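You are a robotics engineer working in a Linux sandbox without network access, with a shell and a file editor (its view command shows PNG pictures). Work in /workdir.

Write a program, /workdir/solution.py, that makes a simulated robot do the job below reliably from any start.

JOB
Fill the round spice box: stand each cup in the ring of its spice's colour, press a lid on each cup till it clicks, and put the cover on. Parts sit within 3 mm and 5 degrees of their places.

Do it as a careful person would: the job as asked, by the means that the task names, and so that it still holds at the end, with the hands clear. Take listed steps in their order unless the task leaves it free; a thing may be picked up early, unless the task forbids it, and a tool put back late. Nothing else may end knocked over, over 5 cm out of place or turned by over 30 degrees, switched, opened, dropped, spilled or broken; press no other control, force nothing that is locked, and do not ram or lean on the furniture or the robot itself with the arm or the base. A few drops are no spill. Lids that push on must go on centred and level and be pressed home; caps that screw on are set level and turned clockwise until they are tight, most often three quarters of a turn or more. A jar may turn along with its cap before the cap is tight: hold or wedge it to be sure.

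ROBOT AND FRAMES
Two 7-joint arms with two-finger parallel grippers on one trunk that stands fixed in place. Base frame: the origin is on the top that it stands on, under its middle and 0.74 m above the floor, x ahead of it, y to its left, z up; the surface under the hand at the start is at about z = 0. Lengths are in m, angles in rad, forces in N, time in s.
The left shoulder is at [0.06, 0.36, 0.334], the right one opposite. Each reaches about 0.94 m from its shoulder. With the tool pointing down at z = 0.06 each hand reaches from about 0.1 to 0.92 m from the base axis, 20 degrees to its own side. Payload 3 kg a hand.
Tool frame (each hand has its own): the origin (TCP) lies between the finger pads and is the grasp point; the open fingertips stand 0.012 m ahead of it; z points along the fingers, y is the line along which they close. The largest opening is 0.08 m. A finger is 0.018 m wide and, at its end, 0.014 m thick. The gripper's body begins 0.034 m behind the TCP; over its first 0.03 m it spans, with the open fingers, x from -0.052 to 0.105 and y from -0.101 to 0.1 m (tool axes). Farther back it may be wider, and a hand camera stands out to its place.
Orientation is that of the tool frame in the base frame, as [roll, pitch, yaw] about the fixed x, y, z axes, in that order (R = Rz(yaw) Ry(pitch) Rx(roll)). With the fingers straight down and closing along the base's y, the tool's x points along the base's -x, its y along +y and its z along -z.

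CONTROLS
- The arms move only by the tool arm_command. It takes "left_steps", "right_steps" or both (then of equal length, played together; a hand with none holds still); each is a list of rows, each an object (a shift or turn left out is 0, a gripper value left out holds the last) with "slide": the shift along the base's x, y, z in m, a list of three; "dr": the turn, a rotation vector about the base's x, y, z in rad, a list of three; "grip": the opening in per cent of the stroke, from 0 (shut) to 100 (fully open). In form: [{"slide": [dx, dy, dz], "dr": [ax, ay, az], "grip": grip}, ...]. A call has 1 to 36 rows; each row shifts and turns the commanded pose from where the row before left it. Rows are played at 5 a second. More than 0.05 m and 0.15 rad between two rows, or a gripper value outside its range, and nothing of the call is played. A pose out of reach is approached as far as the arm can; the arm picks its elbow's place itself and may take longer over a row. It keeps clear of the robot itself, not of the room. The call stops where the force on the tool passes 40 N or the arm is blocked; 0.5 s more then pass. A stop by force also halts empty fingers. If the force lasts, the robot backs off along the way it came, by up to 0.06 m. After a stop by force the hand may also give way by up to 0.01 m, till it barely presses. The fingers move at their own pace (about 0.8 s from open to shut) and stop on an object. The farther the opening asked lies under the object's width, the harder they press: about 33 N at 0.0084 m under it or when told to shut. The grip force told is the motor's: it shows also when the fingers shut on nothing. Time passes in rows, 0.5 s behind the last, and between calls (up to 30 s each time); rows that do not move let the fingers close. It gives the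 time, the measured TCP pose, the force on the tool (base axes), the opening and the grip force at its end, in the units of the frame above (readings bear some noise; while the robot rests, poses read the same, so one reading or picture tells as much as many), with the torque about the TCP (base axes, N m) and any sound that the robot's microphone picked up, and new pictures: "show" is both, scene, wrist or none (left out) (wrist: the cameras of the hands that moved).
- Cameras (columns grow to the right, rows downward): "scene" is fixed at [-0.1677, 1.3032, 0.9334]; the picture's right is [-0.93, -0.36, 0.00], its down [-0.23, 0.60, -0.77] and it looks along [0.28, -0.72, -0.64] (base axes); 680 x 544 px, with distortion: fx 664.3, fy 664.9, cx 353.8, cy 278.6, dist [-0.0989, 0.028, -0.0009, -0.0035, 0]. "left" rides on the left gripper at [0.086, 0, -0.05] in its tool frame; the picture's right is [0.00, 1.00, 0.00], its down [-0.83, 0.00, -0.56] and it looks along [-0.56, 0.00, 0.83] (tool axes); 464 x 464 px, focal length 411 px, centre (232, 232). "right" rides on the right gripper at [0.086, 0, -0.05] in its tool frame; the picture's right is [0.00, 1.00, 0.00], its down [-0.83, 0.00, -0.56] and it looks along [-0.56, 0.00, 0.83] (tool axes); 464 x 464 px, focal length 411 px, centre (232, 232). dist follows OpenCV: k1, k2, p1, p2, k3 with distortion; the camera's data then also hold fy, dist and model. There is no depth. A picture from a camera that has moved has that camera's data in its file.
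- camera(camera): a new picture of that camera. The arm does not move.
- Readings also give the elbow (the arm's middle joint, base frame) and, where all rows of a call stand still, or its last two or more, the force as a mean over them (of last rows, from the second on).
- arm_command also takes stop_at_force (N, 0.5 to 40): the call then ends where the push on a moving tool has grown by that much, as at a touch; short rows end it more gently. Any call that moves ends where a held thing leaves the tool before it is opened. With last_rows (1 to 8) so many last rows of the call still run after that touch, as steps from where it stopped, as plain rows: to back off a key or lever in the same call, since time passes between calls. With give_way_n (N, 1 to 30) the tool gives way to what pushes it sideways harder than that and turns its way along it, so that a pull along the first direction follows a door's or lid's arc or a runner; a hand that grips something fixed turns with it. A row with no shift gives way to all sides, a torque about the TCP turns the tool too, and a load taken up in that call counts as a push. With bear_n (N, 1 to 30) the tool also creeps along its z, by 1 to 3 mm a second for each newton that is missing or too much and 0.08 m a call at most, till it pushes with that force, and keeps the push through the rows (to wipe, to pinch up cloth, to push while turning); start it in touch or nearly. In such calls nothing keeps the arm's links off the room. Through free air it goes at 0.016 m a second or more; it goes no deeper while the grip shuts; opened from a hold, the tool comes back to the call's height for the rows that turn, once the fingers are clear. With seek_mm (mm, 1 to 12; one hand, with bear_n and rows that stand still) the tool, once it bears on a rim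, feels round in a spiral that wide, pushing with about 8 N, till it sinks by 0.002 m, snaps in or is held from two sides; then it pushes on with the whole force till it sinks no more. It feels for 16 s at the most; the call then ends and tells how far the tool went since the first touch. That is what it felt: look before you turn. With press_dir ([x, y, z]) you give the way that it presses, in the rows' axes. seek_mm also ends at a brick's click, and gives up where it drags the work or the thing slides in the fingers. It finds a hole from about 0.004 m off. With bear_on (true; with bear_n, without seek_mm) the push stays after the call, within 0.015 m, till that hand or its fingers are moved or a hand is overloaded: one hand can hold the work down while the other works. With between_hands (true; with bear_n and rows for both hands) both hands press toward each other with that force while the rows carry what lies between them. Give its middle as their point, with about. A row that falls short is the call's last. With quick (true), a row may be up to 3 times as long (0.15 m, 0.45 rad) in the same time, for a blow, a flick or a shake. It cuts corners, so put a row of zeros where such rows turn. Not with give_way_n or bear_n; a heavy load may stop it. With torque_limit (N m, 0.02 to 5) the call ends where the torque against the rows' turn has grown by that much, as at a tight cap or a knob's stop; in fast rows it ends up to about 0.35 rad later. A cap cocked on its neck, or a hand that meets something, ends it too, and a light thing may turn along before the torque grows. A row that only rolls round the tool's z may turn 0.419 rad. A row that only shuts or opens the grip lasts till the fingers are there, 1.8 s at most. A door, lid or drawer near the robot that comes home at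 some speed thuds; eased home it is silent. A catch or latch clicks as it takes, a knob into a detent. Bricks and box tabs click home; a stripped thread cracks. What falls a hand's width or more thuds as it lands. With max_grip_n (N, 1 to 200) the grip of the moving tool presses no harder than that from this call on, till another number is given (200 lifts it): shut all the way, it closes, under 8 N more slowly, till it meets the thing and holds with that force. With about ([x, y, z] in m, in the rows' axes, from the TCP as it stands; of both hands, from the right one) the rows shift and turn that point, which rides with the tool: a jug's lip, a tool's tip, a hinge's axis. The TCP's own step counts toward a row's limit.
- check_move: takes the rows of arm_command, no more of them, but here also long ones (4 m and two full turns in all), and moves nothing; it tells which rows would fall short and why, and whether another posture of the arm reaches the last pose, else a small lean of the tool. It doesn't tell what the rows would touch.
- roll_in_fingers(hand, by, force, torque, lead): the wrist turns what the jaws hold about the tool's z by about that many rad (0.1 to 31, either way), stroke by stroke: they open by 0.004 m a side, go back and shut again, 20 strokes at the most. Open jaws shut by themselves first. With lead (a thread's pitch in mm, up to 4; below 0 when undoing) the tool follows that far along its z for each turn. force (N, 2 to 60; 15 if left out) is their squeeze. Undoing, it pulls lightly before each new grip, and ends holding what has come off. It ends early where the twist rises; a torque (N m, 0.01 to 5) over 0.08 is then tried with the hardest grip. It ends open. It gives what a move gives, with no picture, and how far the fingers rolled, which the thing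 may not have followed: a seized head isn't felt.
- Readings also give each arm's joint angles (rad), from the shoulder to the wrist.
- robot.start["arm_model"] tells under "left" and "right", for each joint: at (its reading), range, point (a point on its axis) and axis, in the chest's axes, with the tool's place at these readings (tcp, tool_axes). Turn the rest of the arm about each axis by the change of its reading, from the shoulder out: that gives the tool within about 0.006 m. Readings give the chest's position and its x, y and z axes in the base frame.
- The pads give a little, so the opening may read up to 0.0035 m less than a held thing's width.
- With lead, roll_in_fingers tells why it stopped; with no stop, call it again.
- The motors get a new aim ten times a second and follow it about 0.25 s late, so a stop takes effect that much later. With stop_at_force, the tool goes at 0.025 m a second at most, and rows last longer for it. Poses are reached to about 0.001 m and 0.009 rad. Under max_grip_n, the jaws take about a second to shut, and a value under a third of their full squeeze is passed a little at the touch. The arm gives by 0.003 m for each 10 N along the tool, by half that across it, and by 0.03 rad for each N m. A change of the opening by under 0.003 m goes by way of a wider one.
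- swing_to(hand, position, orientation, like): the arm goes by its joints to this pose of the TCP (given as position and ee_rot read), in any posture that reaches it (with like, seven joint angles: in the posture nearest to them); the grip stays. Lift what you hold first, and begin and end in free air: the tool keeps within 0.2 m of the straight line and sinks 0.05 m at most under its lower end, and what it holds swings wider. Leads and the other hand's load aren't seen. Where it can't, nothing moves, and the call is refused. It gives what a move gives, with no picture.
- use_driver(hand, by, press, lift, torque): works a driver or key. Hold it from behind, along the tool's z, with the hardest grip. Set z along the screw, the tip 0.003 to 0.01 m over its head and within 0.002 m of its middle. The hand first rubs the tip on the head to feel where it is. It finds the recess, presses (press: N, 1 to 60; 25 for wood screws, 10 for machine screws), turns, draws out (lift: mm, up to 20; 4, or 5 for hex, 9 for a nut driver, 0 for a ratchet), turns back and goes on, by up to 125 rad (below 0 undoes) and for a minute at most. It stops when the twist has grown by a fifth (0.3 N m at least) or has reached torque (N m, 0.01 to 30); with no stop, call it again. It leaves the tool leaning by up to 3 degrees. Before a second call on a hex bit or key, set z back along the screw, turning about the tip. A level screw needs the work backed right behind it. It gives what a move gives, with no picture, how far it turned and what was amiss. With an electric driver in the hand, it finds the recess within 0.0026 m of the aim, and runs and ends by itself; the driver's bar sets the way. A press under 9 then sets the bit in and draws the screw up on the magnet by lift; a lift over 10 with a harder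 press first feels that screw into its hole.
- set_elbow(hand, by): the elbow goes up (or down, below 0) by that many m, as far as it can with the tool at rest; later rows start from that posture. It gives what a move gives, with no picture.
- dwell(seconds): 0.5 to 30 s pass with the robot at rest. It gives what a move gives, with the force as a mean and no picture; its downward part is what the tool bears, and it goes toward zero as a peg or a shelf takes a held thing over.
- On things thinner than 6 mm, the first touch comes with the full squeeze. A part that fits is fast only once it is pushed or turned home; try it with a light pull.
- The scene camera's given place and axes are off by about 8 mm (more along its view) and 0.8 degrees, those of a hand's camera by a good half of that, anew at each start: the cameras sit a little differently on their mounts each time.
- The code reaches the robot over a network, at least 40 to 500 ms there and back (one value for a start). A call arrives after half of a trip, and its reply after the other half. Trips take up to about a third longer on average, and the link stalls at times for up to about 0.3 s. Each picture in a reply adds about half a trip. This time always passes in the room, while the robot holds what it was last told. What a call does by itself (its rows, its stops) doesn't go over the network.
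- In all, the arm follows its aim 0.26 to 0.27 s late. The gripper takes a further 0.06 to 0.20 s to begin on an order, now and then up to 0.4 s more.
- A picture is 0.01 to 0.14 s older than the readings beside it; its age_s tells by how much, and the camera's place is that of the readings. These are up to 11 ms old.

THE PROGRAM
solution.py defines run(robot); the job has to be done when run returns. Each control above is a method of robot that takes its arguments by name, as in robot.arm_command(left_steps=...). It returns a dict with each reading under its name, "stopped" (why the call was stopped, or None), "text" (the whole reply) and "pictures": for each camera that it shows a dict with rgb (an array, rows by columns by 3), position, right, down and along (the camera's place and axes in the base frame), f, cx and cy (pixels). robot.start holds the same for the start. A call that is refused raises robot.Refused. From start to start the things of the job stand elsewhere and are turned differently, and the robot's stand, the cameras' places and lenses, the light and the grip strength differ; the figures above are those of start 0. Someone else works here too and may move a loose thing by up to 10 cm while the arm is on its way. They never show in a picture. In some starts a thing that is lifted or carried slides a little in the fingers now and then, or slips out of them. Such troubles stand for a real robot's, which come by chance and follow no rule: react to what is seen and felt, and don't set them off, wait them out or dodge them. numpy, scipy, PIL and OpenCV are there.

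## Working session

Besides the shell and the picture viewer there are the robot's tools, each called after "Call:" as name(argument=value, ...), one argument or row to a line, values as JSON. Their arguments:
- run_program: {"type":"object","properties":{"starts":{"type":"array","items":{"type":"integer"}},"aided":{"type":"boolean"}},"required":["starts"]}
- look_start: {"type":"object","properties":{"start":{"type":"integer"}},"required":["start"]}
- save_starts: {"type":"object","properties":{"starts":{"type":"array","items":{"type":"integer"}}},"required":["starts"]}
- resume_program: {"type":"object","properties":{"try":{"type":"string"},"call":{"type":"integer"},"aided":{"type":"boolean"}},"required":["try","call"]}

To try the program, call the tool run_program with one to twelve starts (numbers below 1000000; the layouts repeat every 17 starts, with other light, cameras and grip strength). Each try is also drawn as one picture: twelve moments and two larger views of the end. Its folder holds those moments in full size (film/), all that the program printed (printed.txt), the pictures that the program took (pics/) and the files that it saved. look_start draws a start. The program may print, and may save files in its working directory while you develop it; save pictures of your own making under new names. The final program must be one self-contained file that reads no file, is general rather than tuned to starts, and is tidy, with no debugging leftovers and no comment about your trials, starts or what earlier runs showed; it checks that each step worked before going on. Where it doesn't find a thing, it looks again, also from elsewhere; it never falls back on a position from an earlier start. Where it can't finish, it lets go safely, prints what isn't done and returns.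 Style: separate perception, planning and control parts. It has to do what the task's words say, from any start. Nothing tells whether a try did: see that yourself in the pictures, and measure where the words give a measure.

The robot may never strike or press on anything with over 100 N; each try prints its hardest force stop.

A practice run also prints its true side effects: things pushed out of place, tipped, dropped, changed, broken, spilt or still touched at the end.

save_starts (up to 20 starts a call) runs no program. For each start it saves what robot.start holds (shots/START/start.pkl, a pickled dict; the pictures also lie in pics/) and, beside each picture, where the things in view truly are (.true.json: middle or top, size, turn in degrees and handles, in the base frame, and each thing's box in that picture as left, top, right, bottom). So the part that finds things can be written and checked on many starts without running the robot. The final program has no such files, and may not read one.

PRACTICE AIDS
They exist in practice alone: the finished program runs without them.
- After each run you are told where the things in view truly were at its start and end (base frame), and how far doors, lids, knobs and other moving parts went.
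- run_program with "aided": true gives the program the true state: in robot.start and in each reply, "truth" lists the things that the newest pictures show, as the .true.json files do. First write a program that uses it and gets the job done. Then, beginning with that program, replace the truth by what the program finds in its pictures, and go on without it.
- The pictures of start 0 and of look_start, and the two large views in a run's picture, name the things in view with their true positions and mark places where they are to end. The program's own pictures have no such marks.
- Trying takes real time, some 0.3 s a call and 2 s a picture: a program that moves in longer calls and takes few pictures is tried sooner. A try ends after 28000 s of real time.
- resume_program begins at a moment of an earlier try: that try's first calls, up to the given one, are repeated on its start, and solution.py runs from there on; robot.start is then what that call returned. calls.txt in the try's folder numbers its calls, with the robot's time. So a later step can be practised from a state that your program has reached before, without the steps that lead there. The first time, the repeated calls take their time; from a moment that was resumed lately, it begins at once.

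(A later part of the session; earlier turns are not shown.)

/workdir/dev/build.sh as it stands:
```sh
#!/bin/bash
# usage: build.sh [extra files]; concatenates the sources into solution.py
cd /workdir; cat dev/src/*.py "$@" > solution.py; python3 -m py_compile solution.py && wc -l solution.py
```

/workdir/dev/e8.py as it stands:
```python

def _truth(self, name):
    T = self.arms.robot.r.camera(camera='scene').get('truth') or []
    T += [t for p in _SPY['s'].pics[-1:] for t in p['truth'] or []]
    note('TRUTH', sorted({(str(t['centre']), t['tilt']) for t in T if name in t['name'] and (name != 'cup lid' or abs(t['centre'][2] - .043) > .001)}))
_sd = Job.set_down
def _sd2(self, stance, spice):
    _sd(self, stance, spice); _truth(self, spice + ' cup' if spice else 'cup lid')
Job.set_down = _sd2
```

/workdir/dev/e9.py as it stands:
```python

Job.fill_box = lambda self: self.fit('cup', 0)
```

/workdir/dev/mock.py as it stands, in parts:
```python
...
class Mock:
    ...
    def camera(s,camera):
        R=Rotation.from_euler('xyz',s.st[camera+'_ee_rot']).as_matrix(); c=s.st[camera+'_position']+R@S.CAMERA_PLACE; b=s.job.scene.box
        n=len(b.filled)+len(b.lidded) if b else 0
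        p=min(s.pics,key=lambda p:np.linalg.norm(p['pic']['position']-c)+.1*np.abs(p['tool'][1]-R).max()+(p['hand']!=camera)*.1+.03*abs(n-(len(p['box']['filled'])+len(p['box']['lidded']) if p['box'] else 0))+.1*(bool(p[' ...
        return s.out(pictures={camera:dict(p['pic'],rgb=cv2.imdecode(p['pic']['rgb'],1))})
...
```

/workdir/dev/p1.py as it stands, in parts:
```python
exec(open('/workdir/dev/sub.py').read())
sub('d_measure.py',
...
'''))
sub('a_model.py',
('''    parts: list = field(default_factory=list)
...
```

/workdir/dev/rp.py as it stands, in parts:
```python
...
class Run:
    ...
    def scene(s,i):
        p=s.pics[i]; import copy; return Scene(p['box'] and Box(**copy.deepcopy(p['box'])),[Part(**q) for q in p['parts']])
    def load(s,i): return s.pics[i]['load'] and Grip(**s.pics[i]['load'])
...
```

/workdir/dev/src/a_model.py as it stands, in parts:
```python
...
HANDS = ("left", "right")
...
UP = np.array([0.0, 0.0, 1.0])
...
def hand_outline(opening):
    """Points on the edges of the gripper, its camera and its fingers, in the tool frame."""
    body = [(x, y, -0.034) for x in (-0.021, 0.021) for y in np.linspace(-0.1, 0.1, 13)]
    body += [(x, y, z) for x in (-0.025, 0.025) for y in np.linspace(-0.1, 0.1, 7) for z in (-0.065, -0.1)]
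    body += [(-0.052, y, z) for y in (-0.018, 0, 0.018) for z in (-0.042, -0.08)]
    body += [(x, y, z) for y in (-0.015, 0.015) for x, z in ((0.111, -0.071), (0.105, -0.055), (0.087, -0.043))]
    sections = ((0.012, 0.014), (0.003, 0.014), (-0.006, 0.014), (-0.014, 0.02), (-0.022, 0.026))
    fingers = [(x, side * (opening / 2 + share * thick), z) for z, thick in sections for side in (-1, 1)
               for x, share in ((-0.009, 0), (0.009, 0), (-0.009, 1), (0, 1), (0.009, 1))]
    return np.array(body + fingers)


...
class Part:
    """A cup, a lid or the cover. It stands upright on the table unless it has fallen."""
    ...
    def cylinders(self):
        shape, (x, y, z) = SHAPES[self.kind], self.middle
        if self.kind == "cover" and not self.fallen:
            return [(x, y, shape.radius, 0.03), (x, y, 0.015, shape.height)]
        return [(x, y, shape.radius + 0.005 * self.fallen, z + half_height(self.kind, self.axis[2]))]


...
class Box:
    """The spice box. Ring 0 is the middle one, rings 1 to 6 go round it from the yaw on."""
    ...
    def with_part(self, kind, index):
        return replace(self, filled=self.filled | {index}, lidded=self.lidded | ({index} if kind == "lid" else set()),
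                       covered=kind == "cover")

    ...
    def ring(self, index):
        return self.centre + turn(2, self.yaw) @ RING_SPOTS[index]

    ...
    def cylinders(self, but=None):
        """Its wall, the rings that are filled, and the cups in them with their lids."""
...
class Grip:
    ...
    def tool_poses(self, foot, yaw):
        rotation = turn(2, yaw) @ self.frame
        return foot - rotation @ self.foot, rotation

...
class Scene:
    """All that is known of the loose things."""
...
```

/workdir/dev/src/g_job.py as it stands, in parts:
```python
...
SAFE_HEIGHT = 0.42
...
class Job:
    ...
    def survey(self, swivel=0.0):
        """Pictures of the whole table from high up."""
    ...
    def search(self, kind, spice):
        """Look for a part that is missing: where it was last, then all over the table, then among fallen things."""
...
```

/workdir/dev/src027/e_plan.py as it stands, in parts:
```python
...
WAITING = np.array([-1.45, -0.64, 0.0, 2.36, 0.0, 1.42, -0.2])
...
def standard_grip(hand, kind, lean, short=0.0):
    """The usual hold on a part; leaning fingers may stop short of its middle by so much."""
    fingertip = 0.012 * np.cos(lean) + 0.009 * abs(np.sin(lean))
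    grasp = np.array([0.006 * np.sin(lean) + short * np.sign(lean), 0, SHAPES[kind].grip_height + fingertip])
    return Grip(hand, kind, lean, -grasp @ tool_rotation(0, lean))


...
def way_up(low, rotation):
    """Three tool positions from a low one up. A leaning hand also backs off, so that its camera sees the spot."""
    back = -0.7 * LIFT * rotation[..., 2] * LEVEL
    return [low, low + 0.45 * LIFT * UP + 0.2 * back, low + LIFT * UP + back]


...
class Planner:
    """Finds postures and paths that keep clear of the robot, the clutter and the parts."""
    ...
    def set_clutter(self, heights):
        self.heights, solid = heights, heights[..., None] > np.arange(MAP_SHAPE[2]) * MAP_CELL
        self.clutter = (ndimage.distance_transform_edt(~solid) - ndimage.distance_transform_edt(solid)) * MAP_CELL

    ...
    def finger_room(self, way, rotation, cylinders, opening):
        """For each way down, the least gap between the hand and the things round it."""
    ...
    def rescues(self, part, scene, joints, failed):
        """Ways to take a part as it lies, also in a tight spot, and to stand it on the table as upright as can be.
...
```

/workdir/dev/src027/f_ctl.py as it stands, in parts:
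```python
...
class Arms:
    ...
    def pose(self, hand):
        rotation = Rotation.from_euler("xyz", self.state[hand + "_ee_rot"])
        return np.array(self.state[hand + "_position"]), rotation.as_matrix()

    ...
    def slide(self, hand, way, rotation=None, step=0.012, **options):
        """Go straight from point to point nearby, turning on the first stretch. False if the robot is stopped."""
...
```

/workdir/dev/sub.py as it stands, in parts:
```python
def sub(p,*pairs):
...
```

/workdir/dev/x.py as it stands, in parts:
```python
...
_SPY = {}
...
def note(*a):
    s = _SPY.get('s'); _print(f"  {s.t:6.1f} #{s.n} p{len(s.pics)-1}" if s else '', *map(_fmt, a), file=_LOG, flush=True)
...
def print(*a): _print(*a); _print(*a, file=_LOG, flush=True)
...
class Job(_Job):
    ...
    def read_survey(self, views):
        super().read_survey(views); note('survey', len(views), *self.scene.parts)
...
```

View /workdir/runs/029_start114/film.png

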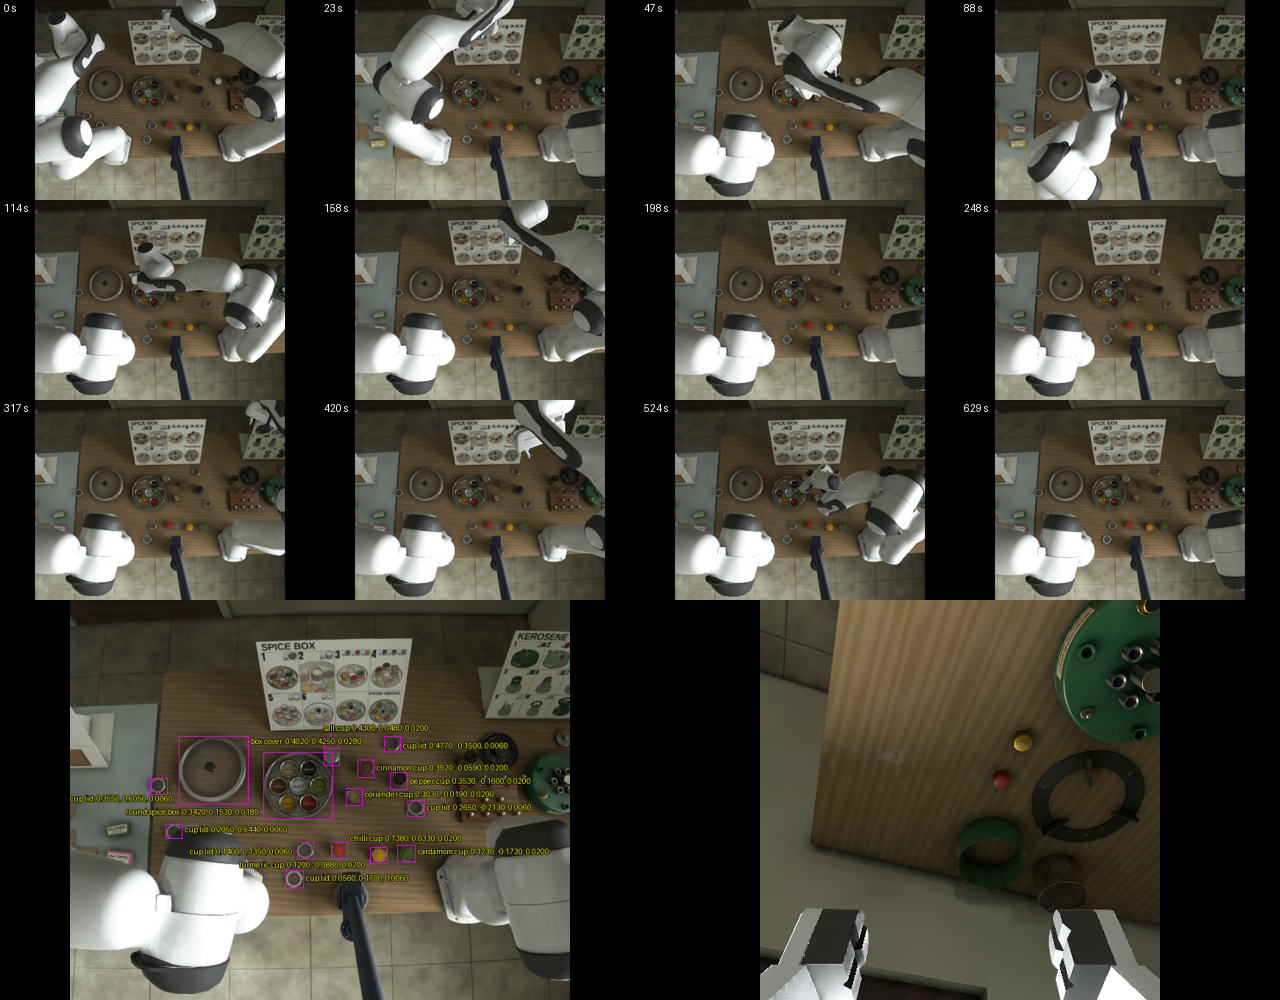

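```bash
cd /workdir; cat > dev/p2.py <<'E'
exec(open('/workdir/dev/sub.py').read())
sub('a_model.py',
('''    return np.array(body + fingers)
''','''    tips = [(x, side * (opening / 2 + y), 0.012) for x in (-0.009, 0.009) for side in (-1, 1) for y in (0.005, 0.009)]
    return np.array(body + fingers + tips)  # so close at the tips that the box's wall can't pass between them
'''))
E
python3 dev/p2.py; cat > dev/v6.py <<'E'
exec(open('/workdir/dev/rp.py').read())
b,ps,h,c=pickle.load(open('/workdir/dev/s114.pkl','rb')); sc=Scene(Box(**b),[Part(**p) for p in ps]); pl=Planner(); pl.set_clutter(h)
foot=np.array([.43,.0485,0])
for hand,lean,yaw,op in (('left',.86,4.19,.061),('right',-.55,.79,.052),('right',.86,3.67,.052)):
    low,rot=standard_grip(hand,'cup',lean).tool_poses(foot,np.array([yaw])); print(pl.finger_room(way_up(low,rot),rot,sc.box.cylinders(),op))
part=Part('cup',foot+.04*UP,'salt',99,True,-UP); sc.parts.append(part)
t=time.time()
for i,(take,put) in zip(range(6),pl.rescues(part,sc,{h:WAITING for h in HANDS},[])): print(take.grip.hand,take.grip.lean,take.yaw,take.foot,take.opening,put.grip.lean,put.grip.askew,put.foot,time.time()-t)
E
python3 dev/v6.py; dev/build.sh dev/x.py dev/e8.py dev/e9.py; grep -n -B3 -A3 'fingers met' runs/024_start25/notes.txt | cut -c1-230 | head -40
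```

```text
[-0.003]
[-0.002]
[-0.002]
right 0.75 1.9634954084936207 [0.43  0.049 0.005] 0.061 -0.5 1.8915926535897931 [0.22 0.   0.  ] 1.7323360443115234
right 0.75 1.9634954084936207 [0.43  0.049 0.005] 0.061 -0.5 1.8915926535897931 [0.22 0.   0.  ] 1.8183114528656006
right 0.75 2.2252947962927703 [0.43  0.049 0.005] 0.061 -0.5 1.8915926535897931 [0.22 0.   0.  ] 1.9216384887695312
left -0.45 5.105088062083414 [0.43  0.049 0.   ] 0.061 0.8 1.8915926535897933 [ 0.24 -0.1   0.  ] 2.0866751670837402
right 0.75 2.6179938779914944 [0.43  0.049 0.005] 0.061 -0.5 1.8915926535897931 [0.22 0.   0.  ] 2.1656107902526855
left -0.45 5.105088062083414 [0.43  0.049 0.   ] 0.061 0.8 1.8915926535897933 [ 0.24 -0.1   0.  ] 2.2699456214904785
2157 solution.py
229-  1349.4 #716 p150 fallen?  lid(0.507,-0.071 t0.6) [ 0.51 -0.07  0.01] [-0.01 -0.03 -1.  ] 0.553171284772053
230-  1349.4 #716 p150 truth [([0.392, -0.028, 0.043], 0), ([0.507, -0.071, 0.006], 180), ([0.336, 0.005, 0.043], 0), ([0.281, -0.092, 0.043], 0), ([0.337, -0.06, 0.043], 0), ([0.336, -0.123, 0.043], 0), ([0.281, -0.027, 0.043], 0
231-  1349.4 #716 p150 take  lid(0.507,-0.071 t99.0) [right lean -0.45 yaw 0.52 at [0.507, -0.071, -0.0] c1.5 m0.19] [right lean 0.80 yaw 1.83 at [0.46, -0.22, 0.0] c0.3 m0.65]
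232:lid: the fingers met something on the way down
233-  1401.3 #727 p151 looked
234-  1449.5 #764 p162 new spots [ 0.7  -0.52  0.  ] [ 0.51 -0.07  0.  ] [ 0.41 -0.62  0.  ]
235-  1489.2 #776 p166 fallen?  lid(0.250,-0.088 t0.3) [ 0.24 -0.09  0.03] [-0.93 -0.27  0.25] 0.34210235987211174
--
237-  1582.2 #799 p172 fallen?  lid(0.506,-0.071 t0.5) [ 0.51 -0.07  0.01] [-0.   -0.02 -1.  ] 0.5486654437649268
238-  1582.2 #799 p172 truth [([0.392, -0.028, 0.043], 0), ([0.507, -0.071, 0.006], 180), ([0.336, 0.005, 0.043], 0), ([0.281, -0.092, 0.043], 0), ([0.337, -0.06, 0.043], 0), ([0.336, -0.123, 0.043], 0), ([0.281, -0.027, 0.043], 0
239-  1582.2 #799 p172 take  lid(0.506,-0.071 t99.0) [right lean -0.45 yaw 0.52 at [0.506, -0.071, 0.0] c1.3 m0.19] [right lean 0.80 yaw 1.83 at [0.46, -0.22, 0.0] c0.3 m0.65]
240:lid: the fingers met something on the way down
241-  1633.1 #810 p173 looked
242-  1679.9 #847 p184 new spots [ 0.7  -0.52  0.  ] [ 0.5  -0.07  0.  ] [ 0.41 -0.62  0.  ]
243-  1718.8 #859 p188 fallen?  lid(0.507,-0.071 t0.4) [ 0.51 -0.07  0.01] [ 0.   -0.01 -1.  ] 0.359256896825246
--
245-  1808.2 #880 p194 fallen?  lid(0.506,-0.071 t0.5) [ 0.51 -0.07  0.01] [-0.01 -0.04 -1.  ] 0.5475541466024352
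246-  1808.2 #880 p194 truth [([0.392, -0.028, 0.043], 0), ([0.507, -0.071, 0.006], 180), ([0.336, 0.005, 0.043], 0), ([0.281, -0.092, 0.043], 0), ([0.337, -0.06, 0.043], 0), ([0.336, -0.123, 0.043], 0), ([0.281, -0.027, 0.043], 0
247-  1808.2 #880 p194 take  lid(0.506,-0.071 t99.0) [right lean -0.45 yaw 0.52 at [0.506, -0.071, 0.0] c1.3 m0.19] [right lean 0.80 yaw 1.83 at [0.46, -0.22, 0.0] c0.3 m0.65]
248:lid: the fingers met something on the way down
249-  1858.6 #891 p195 looked
250-  1911.7 #933 p207 new spots [ 0.51 -0.07  0.  ]
251-  1954.7 #946 p211 fallen?  lid(0.507,-0.071 t0.4) [ 0.51 -0.07  0.01] [-0.01 -0.   -1.  ] 0.36231456093103426
252-  2005.2 #959 p215 fallen?  lid(0.507,-0.071 t0.6) [ 0.51 -0.07  0.01] [-0.01 -0.03 -1.  ] 0.5574997903284301
253-  2005.2 #959 p215 truth [([0.392, -0.028, 0.043], 0), ([0.507, -0.071, 0.006], 180), ([0.336, 0.005, 0.043], 0), ([0.281, -0.092, 0.043], 0), ([0.337, -0.06, 0.043], 0), ([0.336, -0.123, 0.043], 0), ([0.281, -0.027, 0.043], 0
254-  2005.2 #959 p215 take  lid(0.507,-0.071 t99.0) [right lean -0.45 yaw 0.52 at [0.506, -0.071, -0.0] c1.4 m0.19] [right lean 0.80 yaw 1.83 at [0.46, -0.22, 0.0] c0.3 m0.65]
255:lid: the fingers met something on the way down
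256-  2055.6 #970 p216 looked
257-  2111.6 #1012 p228 new spots [ 0.51 -0.07  0.  ] [ 0.24 -0.88  0.  ]
258-  2154.6 #1025 p232 fallen?  lid(0.249,-0.087 t0.3) [ 0.24 -0.09  0.03] [-0.93 -0.27  0.25] 0.34850183771547844
259-  2203.9 #1038 p236 fallen?  lid(0.506,-0.071 t0.5) [ 0.51 -0.07  0.01] [-0.03 -0.02 -1.  ] 0.5455172814428755
260-  2203.9 #1038 p236 truth [([0.392, -0.028, 0.043], 0), ([0.507, -0.071, 0.006], 180), ([0.336, 0.005, 0.043], 0), ([0.281, -0.092, 0.043], 0), ([0.337, -0.06, 0.043], 0), ([0.336, -0.123, 0.043], 0), ([0.281, -0.027, 0.043], 
261-  2203.9 #1038 p236 take  lid(0.506,-0.071 t99.0) [right lean -0.45 yaw 0.52 at [0.506, -0.071, -0.0] c1.5 m0.19] [right lean 0.80 yaw 1.83 at [0.46, -0.22, 0.0] c0.3 m0.65]
262:lid: the fingers met something on the way down
263-  2256.8 #1050 p237 looked
264-  2303.3 #1088 p248 new spots [ 0.7  -0.52  0.  ] [ 0.51 -0.07  0.  ]
265-  2343.9 #1100 p252 fallen?  lid(0.505,-0.068 t0.3) [ 0.5  -0.07  0.01] [-0.08  0.03 -1.  ] 0.3031789188243546
--
267-  2437.3 #1122 p258 fallen?  lid(0.507,-0.071 t0.5) [ 0.51 -0.07  0.01] [ 0.02 -0.02 -1.  ] 0.5125633857156647
268-  2437.3 #1122 p258 truth [([0.392, -0.028, 0.043], 0), ([0.507, -0.071, 0.006], 180), ([0.336, 0.005, 0.043], 0), ([0.281, -0.092, 0.043], 0), ([0.337, -0.06, 0.043], 0), ([0.336, -0.123, 0.043], 0), ([0.281, -0.027, 0.043], 
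```

Call:
resume_program(
  try="028_start114",
  call=146,
  aided=true,
)

```text
start 114: the program ran to its end; ended at 600 s after 220 calls; force stops 0; side effects: none; picture: runs/030_start114/film.png
truly, at the start (base frame, m): round spice box middle [0.342, 0.153, 0.018], turned -91.0 degrees; salt cup middle [0.403, -0.282, 0.02], turned 130.0 degrees; turmeric cup middle [0.12, -0.088, 0.02], turned -134.0 degrees; chilli cup middle [0.138, 0.033, 0.02], turned 104.0 degrees; cardamom cup middle [0.123, -0.173, 0.02], turned 47.0 degrees; pepper cup middle [0.353, -0.16, 0.02], turned -108.0 degrees; coriander cup middle [0.303, -0.019, 0.02], turned 141.0 degrees; cinnamon cup middle [0.392, -0.059, 0.02], turned -94.0 degrees; box cover middle [0.402, 0.425, 0.028], turned 91.0 degrees; cup lid middle [0.477, -0.15, 0.006], turned -62.0 degrees; cup lid middle [0.265, -0.213, 0.006], turned 23.0 degrees; cup lid middle [0.056, 0.17, 0.006], turned 21.0 degrees; cup lid middle [0.14, 0.135, 0.006], turned -161.0 degrees; cup lid middle [0.205, 0.544, 0.006], turned -15.0 degrees; cup lid middle [0.145, 0.46, 0.006], turned 65.0 degrees; cup lid middle [0.355, 0.605, 0.006], turned 64.0 degrees
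truly, at the end (base frame, m): round spice box middle [0.342, 0.153, 0.018], turned -91.0 degrees; salt cup middle [0.343, 0.152, 0.024], turned -95.0 degrees; turmeric cup middle [0.12, -0.088, 0.02], turned -134.0 degrees; chilli cup middle [0.138, 0.033, 0.02], turned 104.0 degrees; cardamom cup middle [0.123, -0.173, 0.02], turned 47.0 degrees; pepper cup middle [0.353, -0.16, 0.02], turned -108.0 degrees; coriander cup middle [0.303, -0.019, 0.02], turned 141.0 degrees; cinnamon cup middle [0.392, -0.059, 0.02], turned -94.0 degrees; box cover middle [0.402, 0.425, 0.028], turned 91.0 degrees; cup lid middle [0.477, -0.15, 0.006], turned -62.0 degrees; cup lid middle [0.265, -0.213, 0.006], turned 23.0 degrees; cup lid middle [0.056, 0.17, 0.006], turned 21.0 degrees; cup lid middle [0.14, 0.135, 0.006], turned -161.0 degrees; cup lid middle [0.205, 0.544, 0.006], turned -15.0 degrees; cup lid middle [0.355, 0.605, 0.006], turned 64.0 degrees
salt cup: it lies upside down
Not fitted: the coriander cup, the cinnamon cup, the turmeric cup, the chilli cup, the cardamom cup, the pepper cup, the salt lid, the coriander lid, the cinnamon lid, the turmeric lid, the chilli lid, the cardamom lid, the pepper lid, the cover.
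real 377 cpu 60
```

```bash
cd /workdir; tail -n +4 runs/030_start114/notes.txt | cut -c1-230; for s in 25 27 31; do grep calibrated runs/024_start$s/notes.txt; done; sed -n 215,228p runs/024_start25/notes.txt | cut -c1-200
```

```text
   340.5 #86 p23 take salt cup(0.429,0.050 t2.2) [right lean 0.00 yaw 2.36 at [0.429, 0.05, 0.0] c0.3 m0.85] [right lean 0.00 yaw 2.72 at [0.342, 0.153, 0.004] c0.1 m0.97]
   357.3 #90 p24 upturned? fix(0.4293,0.0503 s0.35 v1.00) fix(0.4303,0.0487 s0.65 v1.00)
salt cup: it lies upside down
   357.3 #90 p24 take salt cup(0.430,0.049 t99.0) [right lean 0.75 yaw 1.96 at [0.43, 0.049, 0.005] c0.7 m0.97] [right lean -0.50 yaw 4.97 at [0.42, -0.24, 0.0] c0.5 m0.31]
   369.0 #95 p24 at grasp [-0.32 -0.54 -0.31]
   370.8 #96 p24 closed 0.047
   395.7 #109 p25 TRUTH [('[0.414, -0.219, 0.102]', 108), ('[0.42, -0.234, 0.024]', 90)]
   402.2 #114 p26 looked pepper cup(0.353,-0.160 t4.8)  lid(0.478,-0.150 t2.9)
   448.5 #151 p37 new spots [ 0.44 -0.84  0.  ] [ 0.42 -0.24  0.  ]
   476.4 #163 p41 fallen? salt cup(0.416,-0.214 t0.6) [ 0.42 -0.23  0.03] [ 0.22 -0.97 -0.02] 0.5599055435912769
   476.4 #163 p41 take salt cup(0.416,-0.214 t99.0) [right lean -0.45 yaw 1.96 at [0.42, -0.234, -0.004] c0.4 m0.39] [right lean 0.80 yaw 1.31 at [0.22, 0.0, 0.0] c0.3 m0.95]
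   507.9 #170 p41 at grasp [ 0.04  0.52 -0.25]
   509.4 #171 p41 closed 0.0478
   533.1 #182 p42 TRUTH [('[0.222, 0.003, 0.02]', 0), ('[0.23, 0.035, 0.1]', 19)]
   547.2 #189 p43 looked chilli cup(0.138,0.033 t6.1) turmeric cup(0.119,-0.087 t6.7) coriander cup(0.303,-0.019 t4.8) salt cup(0.223,0.004 t0.9)
   547.2 #189 p43 take salt cup(0.223,0.004 t0.9) [right lean 0.00 yaw 2.23 at [0.223, 0.004, 0.0] c0.2 m0.34] [right lean 0.00 yaw 2.33 at [0.342, 0.153, 0.004] c0.1 m0.97]
   563.1 #196 p44 upturned? fix(0.2221,0.0031 s0.57 v1.00) fix(0.2215,0.0029 s0.44 v1.00)
   563.1 #196 p44 place fix(0.2221,0.0031 s0.57 v1.00) [-1.07 -0.89  0.  ]
   567.5 #199 p45 place fix(0.2221,0.0034 s0.58 v1.00) [-0.07  0.3   0.  ]
   570.7 #202 p46 place fix(0.2221,0.0037 s0.55 v1.00) [0.   0.61 0.  ]
   572.2 #203 p46 at grasp [ 0.22  0.38 -0.6 ]
   574.4 #204 p46 closed 0.0474
   579.4 #208 p47 held [0. 0. 0.] 0.0 0.61
   579.4 #208 p47 seat fix(0.3422,0.1525 s0.65 v0.80) [0.09 0.   0.  ]
   579.4 #208 p47 box [ 0.14 -0.06  0.  ]
   584.0 #210 p47 entry [ 0.51 -0.22 16.8 ]
   586.6 #211 p47 pushed [ 1.01 -0.01  3.2 ] 0 [-2.  -0.7  0.7] True
   592.5 #215 p48 seated fix(0.3427,0.1524 s0.52 v0.84) [ 0.54 -0.09  0.  ] 0
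Not fitted: the coriander cup, the cinnamon cup, the turmeric cup, the chilli cup, the cardamom cup, the pepper cup, the salt lid, the coriander lid, the cinnamon lid, the turmeric lid, the chilli lid, the cardamom lid, the pepper
real 377 cpu 60
   142.3 #87 p23 calibrated True {'left': array([ 1.21,  2.94,  1.85,  7.29, -6.35, -1.74]), 'right': array([-8.23,  5.86,  6.89,  2.85,  4.12, -2.39])} [334.96 -60.15   0.  ] 30.11832907305313 ('salt', 'coriander', 'cinnamon', 'turmeric', 'chilli', 'cardamom', 'pepper')
   162.3 #86 p23 calibrated True {'left': array([ -1.97,   5.31, -11.25,  10.24,  -0.02,  -3.17]), 'right': array([-0.17, -3.33,  9.07,  2.45,  3.38, -3.14])} [335.26  40.3    0.  ] 89.99910407857293 ('salt', 'cinnamon', 'turmeric', 'chilli', 'cardamom', 'pepper', 'coriander')
   156.4 #87 p23 calibrated True {'left': array([ 2.36, -2.87,  0.12, 10.59,  0.17,  5.07]), 'right': array([-0.28, -0.86, -3.08,  8.65, -1.24,  5.94])} [358.39 252.87   0.  ] 323.37499688477226 ('salt', 'pepper', 'coriander', 'cinnamon', 'turmeric', 'chilli', 'cardamom')
  1136.0 #616 p125 held [0. 0. 0.] 0.0 0.75
  1148.3 #621 p125 take  lid(0.440,-0.220 t99.0) [right lean 0.00 yaw 1.57 at [0.44, -0.22, -0.0] c0.2 m0.39] [right lean 0.00 yaw 1.58 at [0.391, -0.091, 0.037] c1.2 m0.42]
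  1155.7 #626 p126 place fix(0.4403,-0.2196 s0.77 v1.00) [-0.15  0.08  0.  ]
  1159.5 #629 p127 place fix(0.4403,-0.2196 s0.79 v1.00) [-0.06  0.    0.  ]
  1163.0 #632 p128 place fix(0.4404,-0.2190 s0.74 v1.00) [0.  0.6 0. ]
  1164.7 #633 p128 at grasp [-0.04  0.11 -0.3 ]
  1166.4 #634 p128 closed 0.0494
  1175.9 #640 p128 INJECT lid 6 moving
INJECT lid 6 moving
lid: it has left the fingers
  1180.7 #644 p129 looked
  1229.0 #682 p140 new spots [ 0.7  -0.52  0.  ] [ 0.5  -0.07  0.  ]
  1265.3 #694 p144 fallen?  lid(0.392,-0.094 t0.3) [ 0.39 -0.09  0.04] [-0.11  0.01  0.99] 0.2636715678908826
  1303.5 #701 p146 fallen?  lid(0.746,-0.507 t0.4) [ 0.75 -0.51  0.03] [0.79 0.01 0.62] 0.40599737402220065
```

```bash
cd /workdir; cat > dev/mkres.py <<'E'
import re,sys,numpy as np
from numpy import array
T=[]
for d in sys.argv[1:]:
    l=[l for l in open(f'/workdir/runs/{d}/notes.txt') if 'calibrated True' in l][0]
    m=re.search(r"(\{.*\}) \[(.*?)\] ([-\d.]+) (\(.*\))",l)
    T.append(({h:(v/1e3).tolist() for h,v in eval(m[1]).items()},[float(x)/1e3 for x in m[2].split()],float(np.radians(float(m[3]))),eval(m[4])))
open('/workdir/dev/e10.py','w').write(f'''
_T = {T!r}
def _know(self):
    tr = self.arms.robot.r.camera(camera='scene')['truth']
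    c = [t['centre'] for t in tr if t['name'] == 'round spice box']
    corr, centre, yaw, spices = min(_T, key=lambda t: np.linalg.norm(np.array(t[1]) - c[0])) if c else _T[0]
    self.arms.corrections = {{h: np.array(v) for h, v in corr.items()}}
    self.scene.box = Box(np.array(centre), yaw, spices)
    for hand in HANDS:
        position = self.arms.pose(hand)[0]
        self.arms.slide(hand, [np.r_[position[:2], max(position[2], SAFE_HEIGHT)]], step=0.04)
    views = self.survey()
    tr = [t for p in _SPY['s'].pics for t in p['truth'] or []]
    for kind, z in (('cup', .024), ('lid', .043)):
        for i in range(7):
            if any(t['name'].endswith(kind) and t['tilt'] < 2 and np.linalg.norm(self.scene.box.ring(i) + z * UP - t['centre']) < .006 and abs(t['centre'][2] - z) < .0015 for t in tr):
                self.scene.box = self.scene.box.with_part(kind, i)
    self.read_survey(views); note('state', self.scene.box); _truth(self, 'cup lid')
    return True
Job.get_to_know_the_table = _know
''')
E
python3 dev/mkres.py 024_start25 024_start27 024_start31; dev/build.sh dev/x.py dev/e8.py dev/e10.py; grep -E '^(64[2-6]) ' runs/024_start25/calls.txt;  grep -E '^(54[2-6]) ' runs/024_start27/calls.txt;  grep -E '^(67[4-8]) ' runs/024_start31/calls.txt
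```

```text
2175 solution.py
642 1179.6 s arm_command
643 1180.7 s dwell
644 1180.8 s camera
645 1184.3 s swing_to
646 1186.7 s swing_to
542 1106.4 s arm_command
543 1107.7 s dwell
544 1107.9 s camera
545 1111.7 s swing_to
546 1114.5 s swing_to
674 1459.0 s swing_to
675 1460.2 s dwell
676 1460.4 s camera
677 1464.5 s swing_to
678 1466.8 s swing_to
```

Call:
resume_program(
  try="024_start25",
  call=643,
  aided=true,
)

```text
start 25: the program ran to its end; ended at 1791 s after 330 calls; force stops 0; side effects: none; picture: runs/031_start25/film.png
truly, at the start (base frame, m): round spice box middle [0.335, -0.06, 0.018], turned -90.0 degrees; salt cup middle [0.249, -0.285, 0.02], turned 42.0 degrees; turmeric cup middle [0.197, -0.419, 0.02], turned -65.0 degrees; chilli cup middle [0.49, -0.182, 0.02], turned 9.0 degrees; cardamom cup middle [0.335, -0.303, 0.02], turned 102.0 degrees; pepper cup middle [0.466, -0.38, 0.02], turned 99.0 degrees; coriander cup middle [0.312, -0.209, 0.02], turned 85.0 degrees; cinnamon cup middle [0.476, -0.257, 0.02], turned 180.0 degrees; box cover middle [0.409, 0.194, 0.028], turned 86.0 degrees; cup lid middle [0.169, -0.23, 0.006], turned -15.0 degrees; cup lid middle [0.315, -0.433, 0.006], turned -49.0 degrees; cup lid middle [0.168, 0.133, 0.006], turned 113.0 degrees; cup lid middle [0.129, -0.085, 0.006], turned -69.0 degrees; cup lid middle [0.249, 0.388, 0.006], turned 11.0 degrees; cup lid middle [0.245, 0.293, 0.006], turned 100.0 degrees; cup lid middle [0.171, 0.27, 0.006], turned 11.0 degrees
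truly, at the end (base frame, m): round spice box middle [0.336, -0.06, 0.018], turned -90.0 degrees; salt cup middle [0.337, -0.059, 0.024], turned 42.0 degrees; turmeric cup middle [0.281, -0.027, 0.024], turned -88.0 degrees; chilli cup middle [0.281, -0.092, 0.024], turned 52.0 degrees; cardamom cup middle [0.335, -0.123, 0.024], turned 109.0 degrees; pepper cup middle [0.391, -0.092, 0.024], turned 33.0 degrees; coriander cup middle [0.391, -0.027, 0.024], turned 48.0 degrees; cinnamon cup middle [0.335, 0.004, 0.024], turned -128.0 degrees; box cover middle [0.409, 0.194, 0.028], turned 86.0 degrees; cup lid middle [0.391, -0.027, 0.043], turned 112.0 degrees; cup lid middle [0.513, -0.064, 0.006], turned 144.0 degrees; cup lid middle [0.335, 0.004, 0.043], turned 75.0 degrees; cup lid middle [0.281, -0.092, 0.043], turned -47.0 degrees; cup lid middle [0.337, -0.059, 0.043], turned 64.0 degrees; cup lid middle [0.335, -0.123, 0.043], turned -170.0 degrees; cup lid middle [0.281, -0.027, 0.043], turned 79.0 degrees
lid: it lies upside down
lid: the fingers met something on the way down
lid: it lies upside down
lid: the fingers met something on the way down
lid: it lies upside down
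lid: the fingers met something on the way down
lid: it lies upside down
lid: the fingers met something on the way down
lid: it lies upside down
lid: the fingers met something on the way down
lid: it lies upside down
lid: the fingers met something on the way down
lid: it lies upside down
lid: the fingers met something on the way down
lid: it lies upside down
lid: the fingers met something on the way down
lid: it lies upside down
lid: the fingers met something on the way down
lid: it lies upside down
lid: the fingers met something on the way down
lid: it lies upside down
lid: the fingers met something on the way down
lid: it lies upside down
lid: the fingers met something on the way down
lid: it lies upside down
lid: the fingers met something on the way down
lid: it lies upside down
lid: the fingers met something on the way down
lid: it lies upside down
lid: the fingers met something on the way down
lid: it lies upside down
lid: the fingers met something on the way down
Not fitted: the pepper lid, the cover.
real 591 cpu 80
```

```bash
cd /workdir; cat runs/031_start25/notes.txt | cut -c1-230
```

```text
  1240.3 #45 p11 survey 12  cover(0.407,0.195 t2.1)  lid(0.514,-0.063 t2.7)
  1240.3 #45 p11 state Box(centre=array([ 0.33, -0.06,  0.  ]), yaw=0.5256640075239088, spices=('salt', 'coriander', 'cinnamon', 'turmeric', 'chilli', 'cardamom', 'pepper'), filled=frozenset({0, 1, 2, 3, 4, 5, 6}), lidded=frozense
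  1240.3 #45 p11 TRUTH [('[0.513, -0.064, 0.006]', 180)]
  1240.3 #45 p11 take  lid(0.514,-0.063 t2.7) [right lean -0.15 yaw 0.13 at [0.514, -0.063, 0.0] c0.4 m0.72] [right lean -0.15 yaw 5.76 at [0.39, -0.092, 0.037] c1.5 m0.39]
  1260.1 #51 p12 upturned? fix(0.5147,-0.0646 s0.39 v1.00) fix(0.5136,-0.0644 s0.62 v1.00)
lid: it lies upside down
  1260.1 #51 p12 take  lid(0.514,-0.064 t99.0) [right lean 0.75 yaw 2.62 at [0.514, -0.064, 0.0] c1.5 m0.71] [right lean -0.70 yaw 1.70 at [0.46, -0.3, 0.0] c0.2 m0.52]
lid: the fingers met something on the way down
  1283.5 #63 p13 looked  lid(0.513,-0.066 t0.9)
  1283.5 #63 p13 take  lid(0.513,-0.066 t0.9) [right lean -0.15 yaw 0.26 at [0.513, -0.066, 0.0] c0.4 m0.71] [right lean -0.15 yaw 5.76 at [0.39, -0.092, 0.037] c1.5 m0.39]
  1290.5 #68 p14 upturned? fix(0.5147,-0.0640 s0.38 v1.00) fix(0.5138,-0.0643 s0.63 v1.00)
lid: it lies upside down
  1290.5 #68 p14 take  lid(0.514,-0.064 t99.0) [right lean 0.75 yaw 2.62 at [0.514, -0.064, 0.0] c1.4 m0.71] [right lean -0.70 yaw 4.32 at [0.22, 0.1, 0.0] c0.3 m0.70]
lid: the fingers met something on the way down
  1314.9 #80 p15 looked  lid(0.513,-0.066 t0.9)
  1314.9 #80 p15 take  lid(0.513,-0.066 t0.9) [right lean -0.15 yaw 0.26 at [0.513, -0.066, 0.0] c0.4 m0.71] [right lean -0.15 yaw 5.76 at [0.39, -0.092, 0.037] c1.5 m0.39]
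  1322.5 #86 p16 upturned? fix(0.5150,-0.0644 s0.38 v1.00) fix(0.5137,-0.0643 s0.63 v1.00)
lid: it lies upside down
  1322.5 #86 p16 take  lid(0.514,-0.064 t99.0) [right lean 0.75 yaw 2.62 at [0.514, -0.064, 0.0] c1.4 m0.71] [right lean -0.70 yaw 1.96 at [0.46, -0.3, 0.0] c0.3 m0.62]
lid: the fingers met something on the way down
  1349.6 #98 p17 looked  lid(0.513,-0.066 t0.9)
  1349.6 #98 p17 take  lid(0.513,-0.066 t0.9) [right lean -0.15 yaw 0.13 at [0.513, -0.066, 0.0] c0.4 m0.72] [right lean -0.15 yaw 5.76 at [0.39, -0.092, 0.037] c1.5 m0.39]
  1356.6 #103 p18 upturned? fix(0.5142,-0.0637 s0.40 v1.00) fix(0.5135,-0.0641 s0.61 v1.00)
lid: it lies upside down
  1356.6 #103 p18 take  lid(0.513,-0.064 t99.0) [right lean 0.75 yaw 2.62 at [0.513, -0.064, 0.0] c1.5 m0.71] [right lean -0.70 yaw 1.96 at [0.46, -0.3, 0.0] c0.3 m0.62]
lid: the fingers met something on the way down
  1378.5 #113 p19 looked
  1378.5 #113 p19 take  lid(0.513,-0.066 t0.9) [right lean -0.15 yaw 0.13 at [0.513, -0.066, 0.0] c0.4 m0.72] [right lean -0.15 yaw 5.76 at [0.39, -0.092, 0.037] c1.5 m0.39]
  1384.8 #117 p20 upturned? fix(0.5144,-0.0639 s0.38 v1.00) fix(0.5136,-0.0641 s0.64 v1.00)
lid: it lies upside down
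  1384.8 #117 p20 take  lid(0.514,-0.064 t99.0) [right lean 0.75 yaw 2.62 at [0.514, -0.064, 0.0] c1.5 m0.71] [right lean -0.70 yaw 1.70 at [0.46, -0.3, 0.0] c0.2 m0.52]
lid: the fingers met something on the way down
  1410.8 #129 p21 looked  lid(0.513,-0.066 t0.9)
  1410.8 #129 p21 take  lid(0.513,-0.066 t0.9) [right lean -0.15 yaw 0.26 at [0.513, -0.066, 0.0] c0.4 m0.71] [right lean -0.15 yaw 5.76 at [0.39, -0.092, 0.037] c1.5 m0.39]
  1417.8 #134 p22 upturned? fix(0.5142,-0.0641 s0.39 v1.00) fix(0.5133,-0.0643 s0.60 v1.00)
lid: it lies upside down
  1417.8 #134 p22 take  lid(0.513,-0.064 t99.0) [right lean 0.75 yaw 2.62 at [0.513, -0.064, 0.0] c1.6 m0.71] [right lean -0.70 yaw 4.45 at [0.22, 0.1, 0.0] c0.4 m0.80]
lid: the fingers met something on the way down
  1446.1 #148 p23 looked  lid(0.513,-0.065 t0.9)
  1446.1 #148 p23 take  lid(0.513,-0.065 t0.9) [right lean -0.15 yaw 0.13 at [0.513, -0.065, 0.0] c0.4 m0.72] [right lean -0.15 yaw 5.76 at [0.39, -0.092, 0.037] c1.5 m0.39]
  1454.9 #154 p24 upturned? fix(0.5146,-0.0641 s0.39 v1.00) fix(0.5138,-0.0643 s0.62 v1.00)
lid: it lies upside down
  1454.9 #154 p24 take  lid(0.514,-0.064 t99.0) [right lean 0.75 yaw 2.62 at [0.514, -0.064, 0.0] c1.4 m0.71] [right lean -0.70 yaw 1.96 at [0.46, -0.3, 0.0] c0.3 m0.62]
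lid: the fingers met something on the way down
  1479.9 #167 p25 looked  lid(0.514,-0.065 t0.9)
  1479.9 #167 p25 take  lid(0.514,-0.065 t0.9) [right lean -0.15 yaw 0.13 at [0.514, -0.065, 0.0] c0.4 m0.72] [right lean -0.15 yaw 5.76 at [0.39, -0.092, 0.037] c1.5 m0.39]
  1487.1 #172 p26 upturned? fix(0.5143,-0.0637 s0.40 v1.00) fix(0.5136,-0.0640 s0.62 v1.00)
lid: it lies upside down
  1487.1 #172 p26 take  lid(0.514,-0.064 t99.0) [right lean 0.75 yaw 2.62 at [0.514, -0.064, 0.0] c1.5 m0.71] [right lean -0.70 yaw 1.70 at [0.46, -0.3, 0.0] c0.2 m0.52]
lid: the fingers met something on the way down
  1508.0 #182 p27 looked
  1508.0 #182 p27 take  lid(0.514,-0.065 t0.9) [right lean -0.15 yaw 0.13 at [0.514, -0.065, 0.0] c0.4 m0.72] [right lean -0.15 yaw 5.76 at [0.39, -0.092, 0.037] c1.5 m0.39]
  1514.0 #186 p28 upturned? fix(0.5144,-0.0639 s0.38 v1.00) fix(0.5136,-0.0642 s0.62 v1.00)
lid: it lies upside down
  1514.0 #186 p28 take  lid(0.514,-0.064 t99.0) [right lean 0.75 yaw 2.62 at [0.514, -0.064, 0.0] c1.5 m0.71] [right lean -0.70 yaw 1.44 at [0.46, -0.22, 0.0] c0.5 m0.36]
lid: the fingers met something on the way down
  1535.8 #197 p29 looked  lid(0.513,-0.065 t0.9)
  1535.8 #197 p29 take  lid(0.513,-0.065 t0.9) [right lean -0.15 yaw 0.26 at [0.513, -0.065, 0.0] c0.4 m0.71] [right lean -0.15 yaw 5.76 at [0.39, -0.092, 0.037] c1.5 m0.39]
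  1543.1 #202 p30 upturned? fix(0.5143,-0.0639 s0.38 v1.00) fix(0.5136,-0.0642 s0.63 v1.00)
lid: it lies upside down
  1543.1 #202 p30 take  lid(0.514,-0.064 t99.0) [right lean 0.75 yaw 2.62 at [0.514, -0.064, 0.0] c1.5 m0.71] [right lean -0.70 yaw 4.32 at [0.22, 0.1, 0.0] c0.3 m0.70]
lid: the fingers met something on the way down
  1568.4 #214 p31 looked  lid(0.513,-0.065 t0.9)
  1568.4 #214 p31 take  lid(0.513,-0.065 t0.9) [right lean -0.15 yaw 0.26 at [0.513, -0.065, 0.0] c0.4 m0.71] [right lean -0.15 yaw 5.76 at [0.39, -0.092, 0.037] c1.5 m0.39]
  1575.6 #219 p32 upturned? fix(0.5145,-0.0641 s0.38 v1.00) fix(0.5136,-0.0641 s0.63 v1.00)
lid: it lies upside down
  1575.6 #219 p32 take  lid(0.514,-0.064 t99.0) [right lean 0.75 yaw 2.62 at [0.514, -0.064, 0.0] c1.5 m0.71] [right lean -0.70 yaw 1.70 at [0.46, -0.3, 0.0] c0.2 m0.52]
lid: the fingers met something on the way down
  1599.1 #231 p33 looked  lid(0.514,-0.065 t0.9)
  1599.1 #231 p33 take  lid(0.514,-0.065 t0.9) [right lean -0.15 yaw 0.13 at [0.514, -0.065, 0.0] c0.4 m0.72] [right lean -0.15 yaw 5.76 at [0.39, -0.092, 0.037] c1.5 m0.39]
  1608.3 #236 p34 upturned? fix(0.5146,-0.0642 s0.37 v1.00) fix(0.5137,-0.0642 s0.62 v1.00)
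lid: it lies upside down
  1608.3 #236 p34 take  lid(0.514,-0.064 t99.0) [right lean 0.75 yaw 2.62 at [0.514, -0.064, 0.0] c1.5 m0.71] [right lean -0.70 yaw 1.70 at [0.46, -0.3, 0.0] c0.2 m0.52]
lid: the fingers met something on the way down
  1634.0 #250 p35 looked
  1634.0 #250 p35 take  lid(0.514,-0.065 t0.9) [right lean -0.15 yaw 0.13 at [0.514, -0.065, 0.0] c0.4 m0.72] [right lean -0.15 yaw 5.76 at [0.39, -0.092, 0.037] c1.5 m0.39]
  1640.0 #254 p36 upturned? fix(0.5145,-0.0639 s0.39 v1.00) fix(0.5136,-0.0641 s0.61 v1.00)
lid: it lies upside down
  1640.0 #254 p36 take  lid(0.514,-0.064 t99.0) [right lean 0.75 yaw 2.62 at [0.514, -0.064, 0.0] c1.5 m0.71] [right lean -0.70 yaw 4.32 at [0.22, 0.1, 0.0] c0.3 m0.70]
lid: the fingers met something on the way down
  1663.9 #266 p37 looked  lid(0.514,-0.065 t0.9)
  1663.9 #266 p37 take  lid(0.514,-0.065 t0.9) [right lean -0.15 yaw 0.13 at [0.514, -0.065, 0.0] c0.4 m0.72] [right lean -0.15 yaw 5.76 at [0.39, -0.092, 0.037] c1.5 m0.39]
  1670.9 #271 p38 upturned? fix(0.5144,-0.0640 s0.39 v1.00) fix(0.5136,-0.0642 s0.60 v1.00)
lid: it lies upside down
  1670.9 #271 p38 take  lid(0.514,-0.064 t99.0) [right lean 0.75 yaw 2.62 at [0.514, -0.064, 0.0] c1.5 m0.71] [right lean -0.70 yaw 4.32 at [0.22, 0.1, 0.0] c0.3 m0.70]
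lid: the fingers met something on the way down
  1695.4 #284 p39 looked  lid(0.513,-0.065 t0.9)
  1695.4 #284 p39 take  lid(0.513,-0.065 t0.9) [right lean -0.15 yaw 0.26 at [0.513, -0.065, 0.0] c0.4 m0.71] [right lean -0.15 yaw 5.76 at [0.39, -0.092, 0.037] c1.5 m0.39]
  1703.7 #290 p40 upturned? fix(0.5148,-0.0638 s0.39 v1.00) fix(0.5140,-0.0641 s0.61 v1.00)
lid: it lies upside down
  1703.7 #290 p40 take  lid(0.514,-0.064 t99.0) [left lean 0.75 yaw 3.14 at [0.514, -0.064, 0.0] c2.0 m0.47] [left lean -0.70 yaw 2.88 at [0.3, -0.26, 0.0] c0.3 m0.57]
lid: the fingers met something on the way down
  1758.2 #313 p41 looked  lid(0.512,-0.065 t0.9)
  1758.2 #313 p41 take  lid(0.512,-0.065 t0.9) [right lean -0.15 yaw 0.26 at [0.512, -0.065, 0.0] c0.4 m0.71] [right lean -0.15 yaw 5.76 at [0.39, -0.092, 0.037] c1.5 m0.39]
  1765.0 #318 p42 upturned? fix(0.5141,-0.0639 s0.39 v1.00) fix(0.5133,-0.0643 s0.61 v1.00)
lid: it lies upside down
  1765.0 #318 p42 take  lid(0.513,-0.064 t99.0) [right lean 0.75 yaw 2.62 at [0.513, -0.064, 0.0] c1.6 m0.71] [right lean -0.70 yaw 1.96 at [0.46, -0.3, 0.0] c0.3 m0.62]
lid: the fingers met something on the way down
Not fitted: the pepper lid, the cover.
real 591 cpu 80
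```

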